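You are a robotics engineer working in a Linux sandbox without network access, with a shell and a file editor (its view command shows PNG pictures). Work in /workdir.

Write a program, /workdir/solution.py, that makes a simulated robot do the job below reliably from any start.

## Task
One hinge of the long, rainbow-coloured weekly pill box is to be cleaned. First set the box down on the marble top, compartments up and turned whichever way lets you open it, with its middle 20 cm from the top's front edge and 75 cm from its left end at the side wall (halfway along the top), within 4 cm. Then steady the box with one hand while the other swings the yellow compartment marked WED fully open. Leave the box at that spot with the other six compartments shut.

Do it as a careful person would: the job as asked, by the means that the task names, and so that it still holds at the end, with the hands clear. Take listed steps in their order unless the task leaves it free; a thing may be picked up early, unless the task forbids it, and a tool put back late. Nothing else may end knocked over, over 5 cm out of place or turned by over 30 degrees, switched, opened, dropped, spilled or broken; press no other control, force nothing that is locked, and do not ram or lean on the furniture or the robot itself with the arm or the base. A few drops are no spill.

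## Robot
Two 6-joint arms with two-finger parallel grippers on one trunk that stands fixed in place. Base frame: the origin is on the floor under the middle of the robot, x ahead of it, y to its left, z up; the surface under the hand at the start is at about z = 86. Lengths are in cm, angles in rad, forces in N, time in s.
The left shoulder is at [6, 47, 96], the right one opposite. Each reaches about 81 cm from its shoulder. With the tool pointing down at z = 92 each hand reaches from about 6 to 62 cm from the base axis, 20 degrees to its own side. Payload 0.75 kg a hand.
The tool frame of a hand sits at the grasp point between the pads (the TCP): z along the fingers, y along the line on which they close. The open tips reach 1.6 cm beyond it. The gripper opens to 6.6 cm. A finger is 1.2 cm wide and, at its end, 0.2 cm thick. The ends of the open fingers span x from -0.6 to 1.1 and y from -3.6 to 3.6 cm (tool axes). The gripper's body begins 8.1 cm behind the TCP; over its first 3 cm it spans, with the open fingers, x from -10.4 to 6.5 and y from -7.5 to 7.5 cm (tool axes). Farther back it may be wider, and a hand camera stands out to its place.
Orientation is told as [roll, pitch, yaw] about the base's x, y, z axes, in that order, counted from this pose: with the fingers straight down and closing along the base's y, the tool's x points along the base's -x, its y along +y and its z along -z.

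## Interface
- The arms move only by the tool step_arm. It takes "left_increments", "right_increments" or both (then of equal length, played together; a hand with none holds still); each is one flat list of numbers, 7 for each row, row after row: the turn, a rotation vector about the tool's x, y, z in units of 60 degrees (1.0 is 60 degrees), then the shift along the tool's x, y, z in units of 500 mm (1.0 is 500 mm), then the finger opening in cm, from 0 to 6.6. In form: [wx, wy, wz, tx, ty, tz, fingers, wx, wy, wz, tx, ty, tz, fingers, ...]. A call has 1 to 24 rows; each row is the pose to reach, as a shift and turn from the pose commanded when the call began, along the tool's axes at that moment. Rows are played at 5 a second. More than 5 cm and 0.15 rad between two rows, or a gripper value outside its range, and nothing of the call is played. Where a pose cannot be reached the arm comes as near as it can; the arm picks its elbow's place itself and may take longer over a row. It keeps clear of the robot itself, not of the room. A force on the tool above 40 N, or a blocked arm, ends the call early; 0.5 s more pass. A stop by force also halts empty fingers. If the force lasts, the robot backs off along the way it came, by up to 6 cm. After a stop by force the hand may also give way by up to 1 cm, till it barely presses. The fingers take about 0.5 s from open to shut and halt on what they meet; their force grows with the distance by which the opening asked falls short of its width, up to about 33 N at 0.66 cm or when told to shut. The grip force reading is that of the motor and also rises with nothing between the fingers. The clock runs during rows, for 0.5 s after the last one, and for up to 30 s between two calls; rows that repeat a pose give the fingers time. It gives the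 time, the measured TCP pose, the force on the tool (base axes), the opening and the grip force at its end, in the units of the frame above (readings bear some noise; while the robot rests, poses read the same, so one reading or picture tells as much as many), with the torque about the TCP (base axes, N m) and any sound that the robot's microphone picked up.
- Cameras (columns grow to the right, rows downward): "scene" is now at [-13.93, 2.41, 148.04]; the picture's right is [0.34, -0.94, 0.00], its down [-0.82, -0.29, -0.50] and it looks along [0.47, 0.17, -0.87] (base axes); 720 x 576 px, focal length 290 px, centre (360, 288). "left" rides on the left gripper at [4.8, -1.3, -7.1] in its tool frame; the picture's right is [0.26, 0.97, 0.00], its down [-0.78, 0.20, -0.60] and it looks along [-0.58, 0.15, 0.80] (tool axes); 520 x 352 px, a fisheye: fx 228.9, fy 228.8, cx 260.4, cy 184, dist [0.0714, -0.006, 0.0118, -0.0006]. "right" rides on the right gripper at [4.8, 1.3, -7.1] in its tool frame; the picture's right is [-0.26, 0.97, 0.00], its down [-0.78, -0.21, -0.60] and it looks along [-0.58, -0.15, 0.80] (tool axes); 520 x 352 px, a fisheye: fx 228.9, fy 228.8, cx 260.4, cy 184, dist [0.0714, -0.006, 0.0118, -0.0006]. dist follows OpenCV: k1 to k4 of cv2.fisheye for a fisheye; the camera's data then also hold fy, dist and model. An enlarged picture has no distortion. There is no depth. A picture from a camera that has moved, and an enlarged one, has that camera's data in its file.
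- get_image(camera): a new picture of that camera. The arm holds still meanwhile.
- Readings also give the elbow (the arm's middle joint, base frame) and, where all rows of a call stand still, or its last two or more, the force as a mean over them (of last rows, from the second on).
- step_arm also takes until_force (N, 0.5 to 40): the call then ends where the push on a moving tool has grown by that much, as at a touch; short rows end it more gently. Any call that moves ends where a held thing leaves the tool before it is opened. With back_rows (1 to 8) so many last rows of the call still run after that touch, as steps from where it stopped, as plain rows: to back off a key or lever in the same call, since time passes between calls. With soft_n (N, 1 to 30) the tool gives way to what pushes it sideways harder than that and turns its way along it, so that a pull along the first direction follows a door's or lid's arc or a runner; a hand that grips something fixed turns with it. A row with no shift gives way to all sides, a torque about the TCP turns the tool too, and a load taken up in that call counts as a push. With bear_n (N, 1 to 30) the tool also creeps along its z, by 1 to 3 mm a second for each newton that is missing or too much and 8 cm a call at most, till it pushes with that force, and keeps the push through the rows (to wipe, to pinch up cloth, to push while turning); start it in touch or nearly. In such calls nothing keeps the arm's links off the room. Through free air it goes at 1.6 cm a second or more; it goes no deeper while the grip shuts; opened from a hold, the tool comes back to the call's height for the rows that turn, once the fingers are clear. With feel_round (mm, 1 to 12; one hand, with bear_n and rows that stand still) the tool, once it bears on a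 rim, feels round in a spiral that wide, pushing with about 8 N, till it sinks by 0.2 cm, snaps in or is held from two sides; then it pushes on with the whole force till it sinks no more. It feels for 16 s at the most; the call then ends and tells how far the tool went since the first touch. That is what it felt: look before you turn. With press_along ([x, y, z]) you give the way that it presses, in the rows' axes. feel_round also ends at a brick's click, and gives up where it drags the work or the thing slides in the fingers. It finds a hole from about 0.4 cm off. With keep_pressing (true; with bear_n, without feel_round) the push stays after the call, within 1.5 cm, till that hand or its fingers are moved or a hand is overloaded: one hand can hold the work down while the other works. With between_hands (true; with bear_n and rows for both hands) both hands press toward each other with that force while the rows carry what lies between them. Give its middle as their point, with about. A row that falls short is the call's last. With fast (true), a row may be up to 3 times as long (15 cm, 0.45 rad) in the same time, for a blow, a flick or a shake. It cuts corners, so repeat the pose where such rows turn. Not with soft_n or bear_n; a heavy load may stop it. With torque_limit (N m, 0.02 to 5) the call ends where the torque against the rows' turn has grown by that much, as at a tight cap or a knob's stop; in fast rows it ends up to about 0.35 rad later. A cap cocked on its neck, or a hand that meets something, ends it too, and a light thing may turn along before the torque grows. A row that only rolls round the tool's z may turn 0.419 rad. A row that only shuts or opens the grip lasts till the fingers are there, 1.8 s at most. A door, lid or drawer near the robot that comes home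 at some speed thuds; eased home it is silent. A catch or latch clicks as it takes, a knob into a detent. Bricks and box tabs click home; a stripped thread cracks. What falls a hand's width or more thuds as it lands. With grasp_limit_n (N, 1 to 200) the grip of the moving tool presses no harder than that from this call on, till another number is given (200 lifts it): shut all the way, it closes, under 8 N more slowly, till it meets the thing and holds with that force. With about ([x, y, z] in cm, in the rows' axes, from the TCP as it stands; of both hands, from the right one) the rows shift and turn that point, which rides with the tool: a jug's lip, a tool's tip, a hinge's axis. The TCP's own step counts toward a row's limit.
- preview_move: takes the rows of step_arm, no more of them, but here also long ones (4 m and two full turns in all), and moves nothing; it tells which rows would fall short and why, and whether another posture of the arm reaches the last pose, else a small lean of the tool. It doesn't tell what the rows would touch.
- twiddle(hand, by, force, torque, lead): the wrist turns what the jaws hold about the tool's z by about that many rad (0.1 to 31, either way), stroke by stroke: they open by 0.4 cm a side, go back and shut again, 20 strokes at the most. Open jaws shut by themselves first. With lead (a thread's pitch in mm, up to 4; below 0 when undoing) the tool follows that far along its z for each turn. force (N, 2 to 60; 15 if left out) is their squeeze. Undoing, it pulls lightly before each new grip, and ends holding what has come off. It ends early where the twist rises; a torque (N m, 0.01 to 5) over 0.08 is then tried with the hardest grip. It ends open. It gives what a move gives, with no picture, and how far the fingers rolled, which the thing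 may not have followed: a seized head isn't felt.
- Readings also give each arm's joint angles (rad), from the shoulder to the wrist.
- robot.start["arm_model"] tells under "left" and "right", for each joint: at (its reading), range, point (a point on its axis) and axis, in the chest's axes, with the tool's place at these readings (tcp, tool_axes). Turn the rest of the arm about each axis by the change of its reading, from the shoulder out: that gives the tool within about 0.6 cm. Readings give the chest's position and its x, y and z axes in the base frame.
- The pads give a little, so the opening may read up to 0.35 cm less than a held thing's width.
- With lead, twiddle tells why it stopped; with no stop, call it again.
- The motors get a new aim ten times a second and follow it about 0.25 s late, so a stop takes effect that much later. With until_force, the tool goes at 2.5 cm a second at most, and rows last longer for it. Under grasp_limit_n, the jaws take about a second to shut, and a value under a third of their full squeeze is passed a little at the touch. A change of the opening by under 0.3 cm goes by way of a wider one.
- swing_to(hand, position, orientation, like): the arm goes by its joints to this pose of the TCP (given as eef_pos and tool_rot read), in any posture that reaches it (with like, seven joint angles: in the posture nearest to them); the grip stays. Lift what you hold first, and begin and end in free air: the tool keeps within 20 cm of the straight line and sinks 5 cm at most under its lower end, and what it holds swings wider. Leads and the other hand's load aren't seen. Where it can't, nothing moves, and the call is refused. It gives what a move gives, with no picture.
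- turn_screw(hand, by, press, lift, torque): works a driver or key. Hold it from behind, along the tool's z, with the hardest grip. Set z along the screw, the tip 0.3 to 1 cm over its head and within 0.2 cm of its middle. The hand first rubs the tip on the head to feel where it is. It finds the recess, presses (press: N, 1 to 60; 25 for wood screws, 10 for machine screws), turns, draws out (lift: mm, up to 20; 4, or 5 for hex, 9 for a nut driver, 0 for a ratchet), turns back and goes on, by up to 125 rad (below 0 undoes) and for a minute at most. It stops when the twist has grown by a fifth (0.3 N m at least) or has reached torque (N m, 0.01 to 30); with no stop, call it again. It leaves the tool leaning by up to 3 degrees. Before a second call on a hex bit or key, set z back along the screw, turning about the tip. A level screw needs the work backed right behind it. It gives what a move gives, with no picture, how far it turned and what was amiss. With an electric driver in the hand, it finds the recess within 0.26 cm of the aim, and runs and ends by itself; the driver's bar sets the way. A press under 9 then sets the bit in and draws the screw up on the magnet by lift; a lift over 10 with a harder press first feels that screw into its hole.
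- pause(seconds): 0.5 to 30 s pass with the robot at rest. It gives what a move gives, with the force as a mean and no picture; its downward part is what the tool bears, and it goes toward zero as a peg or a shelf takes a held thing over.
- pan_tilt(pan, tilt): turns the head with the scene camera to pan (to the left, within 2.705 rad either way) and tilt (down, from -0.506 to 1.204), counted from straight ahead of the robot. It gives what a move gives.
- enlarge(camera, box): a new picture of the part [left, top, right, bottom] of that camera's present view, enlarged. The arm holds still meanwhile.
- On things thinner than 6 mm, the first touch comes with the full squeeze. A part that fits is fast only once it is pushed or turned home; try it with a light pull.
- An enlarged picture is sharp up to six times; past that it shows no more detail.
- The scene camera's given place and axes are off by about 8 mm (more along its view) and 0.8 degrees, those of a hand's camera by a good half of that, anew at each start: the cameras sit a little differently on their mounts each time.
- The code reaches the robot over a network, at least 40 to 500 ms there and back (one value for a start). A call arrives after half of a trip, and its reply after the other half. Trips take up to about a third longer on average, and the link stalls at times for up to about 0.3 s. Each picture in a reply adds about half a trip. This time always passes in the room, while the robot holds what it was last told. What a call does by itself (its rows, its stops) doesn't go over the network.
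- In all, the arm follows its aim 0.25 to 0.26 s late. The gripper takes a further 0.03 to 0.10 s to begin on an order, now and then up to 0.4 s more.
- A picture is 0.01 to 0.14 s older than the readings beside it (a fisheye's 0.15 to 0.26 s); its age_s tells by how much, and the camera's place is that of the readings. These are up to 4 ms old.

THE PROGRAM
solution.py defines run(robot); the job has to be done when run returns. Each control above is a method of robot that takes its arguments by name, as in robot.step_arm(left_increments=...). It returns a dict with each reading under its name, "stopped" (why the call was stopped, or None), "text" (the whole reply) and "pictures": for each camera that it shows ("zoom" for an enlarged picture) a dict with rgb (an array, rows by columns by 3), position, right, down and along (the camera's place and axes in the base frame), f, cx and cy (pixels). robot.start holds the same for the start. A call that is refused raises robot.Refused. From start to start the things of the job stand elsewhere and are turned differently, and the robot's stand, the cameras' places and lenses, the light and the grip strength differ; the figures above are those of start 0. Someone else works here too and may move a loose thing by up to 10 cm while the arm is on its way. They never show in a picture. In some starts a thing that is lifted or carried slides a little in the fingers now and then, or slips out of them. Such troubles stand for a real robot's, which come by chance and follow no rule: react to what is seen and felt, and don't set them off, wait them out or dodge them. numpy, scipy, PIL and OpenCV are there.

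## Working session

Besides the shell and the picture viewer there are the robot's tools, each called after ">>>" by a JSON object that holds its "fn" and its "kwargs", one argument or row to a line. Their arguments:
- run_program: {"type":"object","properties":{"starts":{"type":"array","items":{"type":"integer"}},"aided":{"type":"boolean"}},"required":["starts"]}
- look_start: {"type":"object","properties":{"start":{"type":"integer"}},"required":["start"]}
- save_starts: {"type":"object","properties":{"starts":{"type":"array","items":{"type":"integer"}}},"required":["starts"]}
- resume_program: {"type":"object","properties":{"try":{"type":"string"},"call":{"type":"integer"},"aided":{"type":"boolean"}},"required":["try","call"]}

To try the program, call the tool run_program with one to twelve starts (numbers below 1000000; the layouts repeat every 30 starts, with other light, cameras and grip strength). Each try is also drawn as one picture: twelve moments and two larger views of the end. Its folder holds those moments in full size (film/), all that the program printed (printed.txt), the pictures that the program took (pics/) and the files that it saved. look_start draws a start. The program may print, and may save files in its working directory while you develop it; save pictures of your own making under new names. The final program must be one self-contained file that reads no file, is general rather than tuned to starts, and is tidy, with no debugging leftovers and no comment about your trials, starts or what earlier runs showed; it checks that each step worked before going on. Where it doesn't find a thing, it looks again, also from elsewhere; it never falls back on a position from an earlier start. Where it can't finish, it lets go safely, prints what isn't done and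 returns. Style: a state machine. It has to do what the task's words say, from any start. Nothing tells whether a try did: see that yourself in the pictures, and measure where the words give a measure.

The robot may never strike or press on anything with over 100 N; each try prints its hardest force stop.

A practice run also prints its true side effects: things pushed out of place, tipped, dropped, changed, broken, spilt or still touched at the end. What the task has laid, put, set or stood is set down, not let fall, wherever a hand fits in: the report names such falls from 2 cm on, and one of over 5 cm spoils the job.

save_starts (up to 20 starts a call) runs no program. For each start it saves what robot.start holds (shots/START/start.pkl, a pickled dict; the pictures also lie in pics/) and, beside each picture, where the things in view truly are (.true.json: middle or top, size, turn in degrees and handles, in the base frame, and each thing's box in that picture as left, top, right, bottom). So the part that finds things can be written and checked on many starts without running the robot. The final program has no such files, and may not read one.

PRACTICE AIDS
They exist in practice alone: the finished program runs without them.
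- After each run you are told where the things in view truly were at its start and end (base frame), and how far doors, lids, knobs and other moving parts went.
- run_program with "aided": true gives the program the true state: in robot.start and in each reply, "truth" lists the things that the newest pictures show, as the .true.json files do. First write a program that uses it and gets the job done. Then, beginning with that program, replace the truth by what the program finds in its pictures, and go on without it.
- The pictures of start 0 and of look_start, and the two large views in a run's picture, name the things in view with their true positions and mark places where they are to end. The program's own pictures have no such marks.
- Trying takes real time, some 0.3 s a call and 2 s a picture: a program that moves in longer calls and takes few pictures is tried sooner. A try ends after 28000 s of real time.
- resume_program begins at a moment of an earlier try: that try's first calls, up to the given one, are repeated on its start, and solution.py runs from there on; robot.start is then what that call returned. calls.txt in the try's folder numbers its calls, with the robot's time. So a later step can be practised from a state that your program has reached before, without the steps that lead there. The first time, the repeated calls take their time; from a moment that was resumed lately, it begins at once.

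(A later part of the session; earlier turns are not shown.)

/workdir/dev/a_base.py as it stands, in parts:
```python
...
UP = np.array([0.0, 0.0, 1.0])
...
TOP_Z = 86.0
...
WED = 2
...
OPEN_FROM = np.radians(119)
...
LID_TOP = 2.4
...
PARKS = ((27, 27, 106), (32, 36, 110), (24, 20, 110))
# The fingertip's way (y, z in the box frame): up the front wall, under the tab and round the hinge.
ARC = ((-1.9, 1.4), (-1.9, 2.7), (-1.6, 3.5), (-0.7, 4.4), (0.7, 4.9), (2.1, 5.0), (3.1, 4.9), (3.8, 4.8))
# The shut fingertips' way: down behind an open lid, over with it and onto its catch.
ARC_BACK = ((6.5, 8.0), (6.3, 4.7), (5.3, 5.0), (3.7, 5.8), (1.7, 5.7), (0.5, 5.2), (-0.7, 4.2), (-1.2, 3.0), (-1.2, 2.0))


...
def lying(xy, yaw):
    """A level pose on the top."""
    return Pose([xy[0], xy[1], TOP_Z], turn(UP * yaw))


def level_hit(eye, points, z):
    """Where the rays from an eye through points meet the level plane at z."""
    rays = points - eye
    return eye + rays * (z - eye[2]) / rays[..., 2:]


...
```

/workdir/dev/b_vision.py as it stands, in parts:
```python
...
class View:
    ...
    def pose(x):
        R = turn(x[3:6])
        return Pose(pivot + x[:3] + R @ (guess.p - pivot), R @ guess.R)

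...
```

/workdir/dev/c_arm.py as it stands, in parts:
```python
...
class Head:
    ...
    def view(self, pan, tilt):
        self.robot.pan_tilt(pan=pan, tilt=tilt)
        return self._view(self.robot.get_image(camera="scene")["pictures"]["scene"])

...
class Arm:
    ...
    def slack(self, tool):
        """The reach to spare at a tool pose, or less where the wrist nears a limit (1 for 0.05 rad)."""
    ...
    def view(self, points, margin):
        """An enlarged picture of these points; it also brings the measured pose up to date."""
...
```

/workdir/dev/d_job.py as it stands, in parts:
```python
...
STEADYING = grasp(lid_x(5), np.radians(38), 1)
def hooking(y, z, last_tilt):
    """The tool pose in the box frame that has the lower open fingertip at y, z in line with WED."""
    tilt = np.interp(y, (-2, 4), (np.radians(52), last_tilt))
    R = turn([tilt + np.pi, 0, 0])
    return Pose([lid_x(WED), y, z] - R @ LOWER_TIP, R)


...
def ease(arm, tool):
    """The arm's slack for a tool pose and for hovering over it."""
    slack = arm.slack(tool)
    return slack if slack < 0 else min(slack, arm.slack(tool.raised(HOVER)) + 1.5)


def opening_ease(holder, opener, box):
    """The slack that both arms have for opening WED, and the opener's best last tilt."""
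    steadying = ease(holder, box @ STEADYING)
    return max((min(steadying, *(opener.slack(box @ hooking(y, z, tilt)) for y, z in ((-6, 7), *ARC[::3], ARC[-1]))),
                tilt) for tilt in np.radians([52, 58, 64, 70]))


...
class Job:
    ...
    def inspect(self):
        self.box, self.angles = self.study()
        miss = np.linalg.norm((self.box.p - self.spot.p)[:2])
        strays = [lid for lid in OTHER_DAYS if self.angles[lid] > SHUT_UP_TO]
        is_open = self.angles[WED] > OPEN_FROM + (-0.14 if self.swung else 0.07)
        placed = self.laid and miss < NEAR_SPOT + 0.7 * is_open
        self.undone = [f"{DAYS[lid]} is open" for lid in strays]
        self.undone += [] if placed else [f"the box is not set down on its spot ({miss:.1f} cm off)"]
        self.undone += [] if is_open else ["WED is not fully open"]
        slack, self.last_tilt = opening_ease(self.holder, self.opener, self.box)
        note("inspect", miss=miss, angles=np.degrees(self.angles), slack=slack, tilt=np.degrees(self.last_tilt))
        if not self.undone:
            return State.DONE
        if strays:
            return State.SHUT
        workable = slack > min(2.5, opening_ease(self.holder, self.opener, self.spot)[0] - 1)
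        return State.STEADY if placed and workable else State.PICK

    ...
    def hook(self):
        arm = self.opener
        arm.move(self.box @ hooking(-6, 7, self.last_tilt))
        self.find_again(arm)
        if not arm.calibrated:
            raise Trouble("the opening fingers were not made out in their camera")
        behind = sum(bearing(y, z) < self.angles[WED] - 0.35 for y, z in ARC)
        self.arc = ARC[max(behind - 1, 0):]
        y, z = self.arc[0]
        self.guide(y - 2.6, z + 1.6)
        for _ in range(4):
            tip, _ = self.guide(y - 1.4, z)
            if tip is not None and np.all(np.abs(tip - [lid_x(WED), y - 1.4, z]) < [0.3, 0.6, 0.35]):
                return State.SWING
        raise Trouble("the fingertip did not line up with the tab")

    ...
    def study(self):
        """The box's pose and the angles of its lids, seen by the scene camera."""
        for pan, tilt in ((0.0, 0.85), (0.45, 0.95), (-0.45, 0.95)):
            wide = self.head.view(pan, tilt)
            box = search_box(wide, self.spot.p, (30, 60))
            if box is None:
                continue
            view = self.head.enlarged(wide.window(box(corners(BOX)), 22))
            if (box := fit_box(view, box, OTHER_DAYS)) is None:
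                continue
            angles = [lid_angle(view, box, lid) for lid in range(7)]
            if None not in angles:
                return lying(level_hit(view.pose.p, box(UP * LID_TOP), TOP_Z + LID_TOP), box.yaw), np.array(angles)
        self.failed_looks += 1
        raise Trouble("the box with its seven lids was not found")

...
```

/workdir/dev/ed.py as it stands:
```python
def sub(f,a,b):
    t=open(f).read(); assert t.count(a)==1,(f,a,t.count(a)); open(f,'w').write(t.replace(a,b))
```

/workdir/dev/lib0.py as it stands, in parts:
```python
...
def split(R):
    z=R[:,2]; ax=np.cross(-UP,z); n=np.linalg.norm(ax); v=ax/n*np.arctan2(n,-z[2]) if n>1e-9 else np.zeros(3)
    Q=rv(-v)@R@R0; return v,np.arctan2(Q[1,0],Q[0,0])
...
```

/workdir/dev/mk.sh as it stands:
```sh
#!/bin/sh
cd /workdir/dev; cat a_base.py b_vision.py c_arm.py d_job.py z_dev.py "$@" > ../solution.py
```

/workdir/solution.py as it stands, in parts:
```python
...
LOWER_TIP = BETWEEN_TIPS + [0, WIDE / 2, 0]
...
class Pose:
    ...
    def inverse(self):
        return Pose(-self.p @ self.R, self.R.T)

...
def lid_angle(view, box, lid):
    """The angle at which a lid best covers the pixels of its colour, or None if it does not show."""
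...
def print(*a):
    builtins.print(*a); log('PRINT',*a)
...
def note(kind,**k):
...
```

```bash
cd /workdir/dev; python3 - <<'E'
from ed import sub
sub('a_base.py','''ARC_BACK = ((6.5, 8.0), (6.3, 4.7), (5.3, 5.0), (3.7, 5.8), (1.7, 5.7), (0.5, 5.2), (-0.7, 4.2), (-1.2, 3.0), (-1.2, 2.0))''','''ARC_BACK = ((6.5, 8.0), (6.3, 4.7), (5.3, 5.0), (3.7, 5.8), (1.7, 5.7), (0.5, 5.2), (-0.7, 4.2),
            (-1.2, 3.0), (-1.2, 2.0))''')
sub('d_job.py','''    steadying = ease(holder, box @ STEADYING)
    return max((min(steadying, *(opener.slack(box @ hooking(y, z, tilt)) for y, z in ((-6, 7), *ARC[::3], ARC[-1]))),
                tilt) for tilt in np.radians([52, 58, 64, 70]))
''','''    steadying, way = ease(holder, box @ STEADYING), (BEFORE_ARC, *ARC[::3], ARC[-1])
    return max((min(steadying, *(opener.slack(box @ hooking(y, z, tilt)) for y, z in way)), tilt)
               for tilt in np.radians([52, 58, 64, 70]))
''')
sub('d_job.py','hooking(-6, 7, self.last_tilt)','hooking(*BEFORE_ARC, self.last_tilt)')
sub('a_base.py','''# The fingertip's way (y, z in the box frame): up the front wall, under the tab and round the hinge.
''','''# The fingertip's way (y, z in the box frame): up the front wall, under the tab and round the hinge.
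BEFORE_ARC = (-6.0, 7.0)
''')
sub('d_job.py','''                return lying(level_hit(view.pose.p, box(UP * LID_TOP), TOP_Z + LID_TOP), box.yaw), np.array(angles)
''','''                middle = level_hit(view.pose.p, box(UP * LID_TOP), TOP_Z + LID_TOP)
                return lying(middle, box.yaw), np.array(angles)
''')
sub('d_job.py','''        is_open = self.angles[WED] > OPEN_FROM + (-0.14 if self.swung else 0.07)
''','''        # The scene camera reads angles coarsely, so a swing that reached the stop gets some allowance.
        is_open = self.angles[WED] > OPEN_FROM + (-0.14 if self.swung else 0.07)
''')
E
cat > mk_final.sh <<'E'
#!/bin/sh
cd /workdir/dev; cat a_base.py b_vision.py c_arm.py d_job.py | grep -v '^ *note(' > ../solution.py
E
sh mk_final.sh; cd ..; python3 - <<'E'
import ast,re,builtins,collections
t=open('solution.py').read(); tree=ast.parse(t)
print(len(t.split('\n')),'lines; longest',max(map(len,t.split('\n'))))
words=collections.Counter(re.findall(r'[A-Za-z_]\w*',t))
names=set()
for n in ast.walk(tree):
    if isinstance(n,(ast.FunctionDef,ast.ClassDef)): names.add(n.name)
    if isinstance(n,ast.Name) and isinstance(n.ctx,ast.Store): names.add(n.id)
    if isinstance(n,ast.Attribute) and isinstance(n.ctx,ast.Store): names.add(n.attr)
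    if isinstance(n,ast.arg): names.add(n.arg)
    if isinstance(n,ast.alias): names.add(n.asname or n.name)
print('once',[n for n in names if words[n]<2])
print('undefined',{n.id for n in ast.walk(tree) if isinstance(n,ast.Name) and isinstance(n.ctx,ast.Load) and n.id not in names and not hasattr(builtins,n.id)})
print([l for l in t.split('\n') if re.search(r'note|truth|open\(|pickle|imwrite|trial|debug',l)])
E
sed -n '1,66p' solution.py; sed -n '/^# -* state machine/,$p' solution.py
```

```text
1022 lines; longest 113
once ['set_down', '__call__', 'hook', 'inspect', 'survey', '__matmul__']
undefined {'trouble'}
[]
"""Set the weekly pill box down on its spot on the marble top and open WED.

Lengths are in cm, angles in rad.  The box frame has its origin under the
middle of the box, x towards SUN, y towards the hinges and z up.
"""
import collections
import enum
import itertools

import cv2
import numpy as np
from scipy.ndimage import map_coordinates
from scipy.spatial.transform import Rotation

UP = np.array([0.0, 0.0, 1.0])
TOOL_DOWN = np.diag([-1.0, 1.0, -1.0])

# The task.
TOP_Z = 86.0
TOP_LENGTH = 150.0
TOP_THICKNESS = 2.0
FROM_FRONT = 20.0
FROM_LEFT = 75.0
DAYS = ("MON", "TUE", "WED", "THU", "FRI", "SAT", "SUN")
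WED = 2
OTHER_DAYS = (0, 1, 3, 4, 5, 6)
NEAR_SPOT = 2.0
OPEN_FROM = np.radians(119)
SHUT_UP_TO = np.radians(9)

# The pill box.
PITCH = 2.6
LID_TOP = 2.4
HINGE = np.array([0.0, 2.1, 2.3])
LID = ((-1.2, 1.2), (-2.08, 2.08), (2.2, 2.4))
TAB = ((-0.69, 0.69), (-2.44, -1.9), (2.23, 2.37))
BOX = ((-9.2, 9.2), (-2.5, 2.1), (0.0, 2.4))
BOX_WIDTH = (3.9, 4.7)
# Per lid, MON to SUN: range of hue in degrees and least saturation.
COLOURS = ((345, 374, 0.5), (18, 40, 0.58), (42, 70, 0.55), (95, 150, 0.33),
           (175, 215, 0.33), (225, 262, 0.33), (270, 325, 0.3))
OTHER, DARK = -1, -2

# The gripper.
WIDE = 6.6
EMPTY_UP_TO = 0.6
TIP_X = (-0.15, 0.83)
TIP_Z = 1.65
BETWEEN_TIPS = np.array([np.mean(TIP_X), 0, TIP_Z])
LOWER_TIP = BETWEEN_TIPS + [0, WIDE / 2, 0]

# The moves.
HOVER = 6.0
LIFT = 2.5
PARKS = ((27, 27, 106), (32, 36, 110), (24, 20, 110))
# The fingertip's way (y, z in the box frame): up the front wall, under the tab and round the hinge.
BEFORE_ARC = (-6.0, 7.0)
ARC = ((-1.9, 1.4), (-1.9, 2.7), (-1.6, 3.5), (-0.7, 4.4), (0.7, 4.9), (2.1, 5.0), (3.1, 4.9), (3.8, 4.8))
# The shut fingertips' way: down behind an open lid, over with it and onto its catch.
ARC_BACK = ((6.5, 8.0), (6.3, 4.7), (5.3, 5.0), (3.7, 5.8), (1.7, 5.7), (0.5, 5.2), (-0.7, 4.2),
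            (-1.2, 3.0), (-1.2, 2.0))


# ---------------------------------------------------------------- geometry

def turn(vector):
# ----------------------------------------------------------- state machine

class State(enum.Enum):
    SURVEY = "find the spot on the marble top"
    INSPECT = "look at the box and choose the next step"
    PICK = "pick the box up"
    CARRY = "carry the box"
    SET_DOWN = "set the box down"
    STEADY = "steady the box"
    HOOK = "bring a fingertip before the WED lid"
    SWING = "swing the WED lid open"
    SHUT = "shut another lid"
    RETREAT = "let go and clear the hands"
    DONE = "done"


class Job:
    """Each state's method does its step, checks it and returns the next state, or raises Trouble."""

    MOST_VISITS = {State.SURVEY: 4, State.PICK: 16, State.STEADY: 8, State.SHUT: 6}
    MOST_TROUBLES = 20

    def __init__(self, robot):
        self.robot = robot
        self.head = Head(robot)
        self.opener, self.holder = self.arms = Arm(robot, "left"), Arm(robot, "right")
        self.undone = ["the box is not set down on its spot", "WED is not fully open"]
        self.failed_looks = 0
        self.spot = None       # where the box is to lie
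        self.box = None        # where the scene camera last saw it
        self.angles = None     # of its lids
        self.seen = None       # where the camera of the working hand last saw it
        self.plan = None       # the present carry
        self.held = None       # the box in the tool frame while it is carried
        self.target = None     # the end of the carry, as the carrying arm sees it
        self.laid = False      # whether the last carry ended with the box set down
        self.last_tilt = None  # of the opener at the end of the swing
        self.arc = None        # the part of ARC that the fingertip is to follow
        self.swung = False     # whether the last swing took the lid all the way to its stop

    def run(self):
        state, visits, troubles = State.RETREAT, collections.Counter(), 0
        while state is not State.DONE:
            visits[state] += 1
            if visits[state] > self.MOST_VISITS.get(state, np.inf) or troubles > self.MOST_TROUBLES:
                return self.give_up()
            try:
                state = getattr(self, state.name.lower())()
            except (Trouble, self.robot.Refused) as trouble:
                print(f"Could not {state.value}: {trouble}")
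                state, troubles = State.RETREAT, troubles + 1
        print("The box lies on its spot with WED fully open and the other lids shut.")

    def give_up(self):
        for _ in range(3):
            try:
                self.retreat()
                break
            except (Trouble, self.robot.Refused) as trouble:
                print(f"Could not {State.RETREAT.value}: {trouble}")
        print("Not done: " + "; ".join(self.undone or ["the end could not be checked"]) + ".")

    # The states.

    def retreat(self):
        if self.held is not None:
            self.plan.arm.grip(0)
            self.lower()
        for arm in self.arms:
            if arm.opening == WIDE and arm.pose.p[2] > TOP_Z + 12:
                arm.calibrate()
            arm.park(PARKS[self.failed_looks % len(PARKS)])
        return State.SURVEY if self.spot is None else State.INSPECT

    def survey(self):
        wider = 0.12 * self.failed_looks
        found = fit_top([self.head.view(pan, 0.8 - wider / 2) for pan in (0.35 + wider, -0.4 - wider, 0.0)])
        if found is None:
            self.failed_looks += 1
            raise Trouble("the top's front edge and ends were not found")
        corner, self.head.mount_error = found
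        self.spot = best_lie(self.holder, self.opener, corner([FROM_FRONT, -FROM_LEFT, 0]))
        return State.INSPECT

    def inspect(self):
        self.box, self.angles = self.study()
        miss = np.linalg.norm((self.box.p - self.spot.p)[:2])
        strays = [lid for lid in OTHER_DAYS if self.angles[lid] > SHUT_UP_TO]
        # The scene camera reads angles coarsely, so a swing that reached the stop gets some allowance.
        is_open = self.angles[WED] > OPEN_FROM + (-0.14 if self.swung else 0.07)
        placed = self.laid and miss < NEAR_SPOT + 0.7 * is_open
        self.undone = [f"{DAYS[lid]} is open" for lid in strays]
        self.undone += [] if placed else [f"the box is not set down on its spot ({miss:.1f} cm off)"]
        self.undone += [] if is_open else ["WED is not fully open"]
        slack, self.last_tilt = opening_ease(self.holder, self.opener, self.box)
        if not self.undone:
            return State.DONE
        if strays:
            return State.SHUT
        workable = slack > min(2.5, opening_ease(self.holder, self.opener, self.spot)[0] - 1)
        return State.STEADY if placed and workable else State.PICK

    def pick(self):
        self.plan = next_carry(self.arms, carrying_grasps(self.open_lids()), self.box, self.spot)
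        if self.plan is None:
            raise Trouble("no arm reaches the box")
        arm = self.plan.arm
        self.take(arm, self.plan.grasp, 15)
        self.target = self.plan.target.shifted(self.seen.p - self.box.p)
        self.held, self.laid = arm.pose.inverse() @ self.seen, False
        self.check_load()
        arm.move(arm.pose.shifted(UP * LIFT), 0.35)
        self.check_load()
        return State.CARRY

    def carry(self):
        arm = self.plan.arm
        for _ in range(3):
            box = arm.pose @ self.held
            swing = turn(UP * wrap(self.target.yaw - box.yaw))
            tool = Pose(self.target.p, swing @ box.R) @ self.held.inverse()
            tool.p[2] = arm.pose.p[2] + LIFT - self.clearance()
            arm.move(tool, 0.7, load=self.held)
            self.check_load()
            box = arm.pose @ self.held
            if np.linalg.norm((box.p - self.target.p)[:2]) < 0.7 and abs(wrap(box.yaw - self.target.yaw)) < 0.06:
                break
        return State.SET_DOWN

    def set_down(self):
        self.laid = self.lower()
        if not self.laid:
            raise Trouble("the fingers did not bring the box to rest on the top")
        return State.RETREAT

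    def steady(self):
        self.take(self.holder, STEADYING, 25)
        return State.HOOK

    def hook(self):
        arm = self.opener
        arm.move(self.box @ hooking(*BEFORE_ARC, self.last_tilt))
        self.find_again(arm)
        if not arm.calibrated:
            raise Trouble("the opening fingers were not made out in their camera")
        behind = sum(bearing(y, z) < self.angles[WED] - 0.35 for y, z in ARC)
        self.arc = ARC[max(behind - 1, 0):]
        y, z = self.arc[0]
        self.guide(y - 2.6, z + 1.6)
        for _ in range(4):
            tip, _ = self.guide(y - 1.4, z)
            if tip is not None and np.all(np.abs(tip - [lid_x(WED), y - 1.4, z]) < [0.3, 0.6, 0.35]):
                return State.SWING
        raise Trouble("the fingertip did not line up with the tab")

    def swing(self):
        self.swung = False
        for y, z in self.arc:
            for _ in range(4):
                tip, angle = self.guide(y, z, learn=z > LID_TOP)
                if tip is None or tip[2] > z - 0.3:
                    break
            self.check_grip(self.holder)
            if tip is not None and angle is not None and angle < bearing(*tip[1:]) - 0.3:
                raise Trouble("the fingertip has lost the lid")
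        for further in (0.25, 0.5):
            if angle is None or angle < OPEN_FROM + 0.05:
                tip, angle = self.guide(y + further, z - further / 2, learn=False)
        self.swung = tip is not None and max(bearing(*tip[1:]), angle or 0) > OPEN_FROM
        if not self.swung:
            raise Trouble("the lid was not seen to reach its stop")
        return State.RETREAT

    def shut(self):
        lid = next(lid for lid in self.open_lids() if lid != WED)
        options = []
        for arm, tilt, flip in itertools.product(self.arms, np.radians([0, 20, -20]), (0, 1)):
            if self.angles[WED] < SHUT_UP_TO or tilt * (lid - WED) >= 0:
                R = grasp(0, tilt, flip).R
                way = [Pose([lid_x(lid), y, z] - R @ BETWEEN_TIPS, R) for y, z in ARC_BACK]
                options.append((min(5, *(arm.slack(self.box @ tool) for tool in way)) - abs(tilt), arm, way))
        _, arm, way = max(options, key=lambda option: option[0])
        arm.move(self.box @ way[-3].raised(HOVER))
        self.find_again(arm)
        arm.grip(0.3)
        for tool in way:
            arm.move(self.seen @ tool, 0.4, learn=tool is not way[-1])
        arm.move(arm.pose.raised(HOVER), 0.5)
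        return State.RETREAT

    # What the states share.

    def open_lids(self):
        return [lid for lid, angle in enumerate(self.angles) if angle > SHUT_UP_TO]

    def shut_lids(self):
        return [lid for lid, angle in enumerate(self.angles) if angle <= SHUT_UP_TO]

    def study(self):
        """The box's pose and the angles of its lids, seen by the scene camera."""
        for pan, tilt in ((0.0, 0.85), (0.45, 0.95), (-0.45, 0.95)):
            wide = self.head.view(pan, tilt)
            box = search_box(wide, self.spot.p, (30, 60))
            if box is None:
                continue
            view = self.head.enlarged(wide.window(box(corners(BOX)), 22))
            if (box := fit_box(view, box, OTHER_DAYS)) is None:
                continue
            angles = [lid_angle(view, box, lid) for lid in range(7)]
            if None not in angles:
                middle = level_hit(view.pose.p, box(UP * LID_TOP), TOP_Z + LID_TOP)
                return lying(middle, box.yaw), np.array(angles)
        self.failed_looks += 1
        raise Trouble("the box with its seven lids was not found")

    def find_again(self, arm):
        """See with a hand camera that the box still lies where the scene camera saw it."""
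        arm.calibrate()
        view = arm.view(self.box(corners(BOX)), 35)
        guess = search_box(view, self.box.p, (14, 14))
        self.seen = guess and fit_box(view, guess, self.shut_lids())
        if self.seen is None:
            raise Trouble(f"the {arm.side} hand's camera does not see the box")
        if np.linalg.norm(self.seen.p - self.box.p) > 4.5 or abs(wrap(self.seen.yaw - self.box.yaw)) > 0.22:
            raise Trouble("the box is no longer where it was")

    def take(self, arm, tool, force):
        """Close the fingers on the box at a grasp, steering them there by their camera."""
        arm.move((self.box @ tool).raised(HOVER))
        self.find_again(arm)
        above = tool.raised(3.3)
        for _ in range(3):
            arm.move(self.seen @ above, 0.4)
            self.find_again(arm)
            if np.all(np.abs((self.seen.inverse() @ arm.pose).p - above.p) < [0.9, 0.4, 0.9]):
                break
        else:
            raise Trouble("the fingers did not line up with the box")
        arm.settle(self.seen @ tool)
        if np.linalg.norm(arm.pose.p - self.seen(tool.p)) > 0.9:
            raise Trouble("the fingers did not get round the box")
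        arm.grip(0, grasp_limit_n=force)
        self.check_grip(arm)

    @staticmethod
    def check_grip(arm):
        if not BOX_WIDTH[0] < arm.width < BOX_WIDTH[1]:
            raise Trouble(f"the {arm.side} fingers stand {arm.width:.1f} cm apart and not on the box")

    def check_load(self):
        """See how the carried box sits in the fingers."""
        arm = self.plan.arm
        self.check_grip(arm)
        view = arm.view((arm.pose @ self.held)(corners(BOX)), 20)
        box = fit_box(view, arm.pose @ self.held, self.shut_lids())
        if box is not None:
            self.held = arm.pose.inverse() @ box
            if box.lean > 0.35:
                raise Trouble("the box has slid round in the fingers")

    def clearance(self):
        """How high the carried box is over the top where the fingers hold it."""
        return (self.plan.arm.pose @ self.held)([self.plan.grasp.p[0], 0, 0])[2] - self.target.p[2]

    def lower(self):
        """Bring down what is still in the fingers; whether the top stopped it."""
        arm = self.plan.arm
        goal = arm.pose.shifted(-UP * np.clip(self.clearance() + 0.3, 0, LIFT + 2))
        self.held = None
        for _ in range(4):
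            if arm.width < EMPTY_UP_TO:
                break
            arm.move(goal, 0.25, learn=False)
            if arm.pose.p[2] > goal.p[2] + 0.2:
                return True
            goal = goal.shifted(-UP * 0.4)
        return False

    def guide(self, y, z, learn=True):
        """Take the opener's fingertip to y, z; where its camera then sees that tip, and WED's angle."""
        arm = self.opener
        arm.move(self.seen @ hooking(y, z, self.last_tilt), 0.3, learn=learn)
        view = arm.view(self.seen(corners(((-9.2, 4.5), (-2.5, 4.5), (0, 5)))), 8)
        box = fit_box(view, self.seen, OTHER_DAYS)
        if box is None or np.linalg.norm(box.p - self.seen.p) > 1.5:
            return None, None
        self.seen = box
        tip, angle = (box.inverse() @ arm.pose)(LOWER_TIP), lid_angle(view, box, WED)
        return tip, angle


def run(robot):
    Job(robot).run()
```

```bash
cd /workdir/dev; python3 - <<'E'
from ed import sub
sub('d_job.py','''        tip, angle = (box.inverse() @ arm.pose)(LOWER_TIP), lid_angle(view, box, WED)
        note("guide", want=(y, z), tip=tip)
        return tip, angle
''','''        note("guide", want=(y, z), tip=(box.inverse() @ arm.pose)(LOWER_TIP))
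        return (box.inverse() @ arm.pose)(LOWER_TIP), lid_angle(view, box, WED)
''')
E
sh mk_final.sh; cd ..; python3 -c "import solution; print('imports')"; rm -rf __pycache__; cp solution.py dev/final_v1.py; md5sum solution.py
```

```text
imports
6658bb94dba3f9932538741cdf0d7833  solution.py
```

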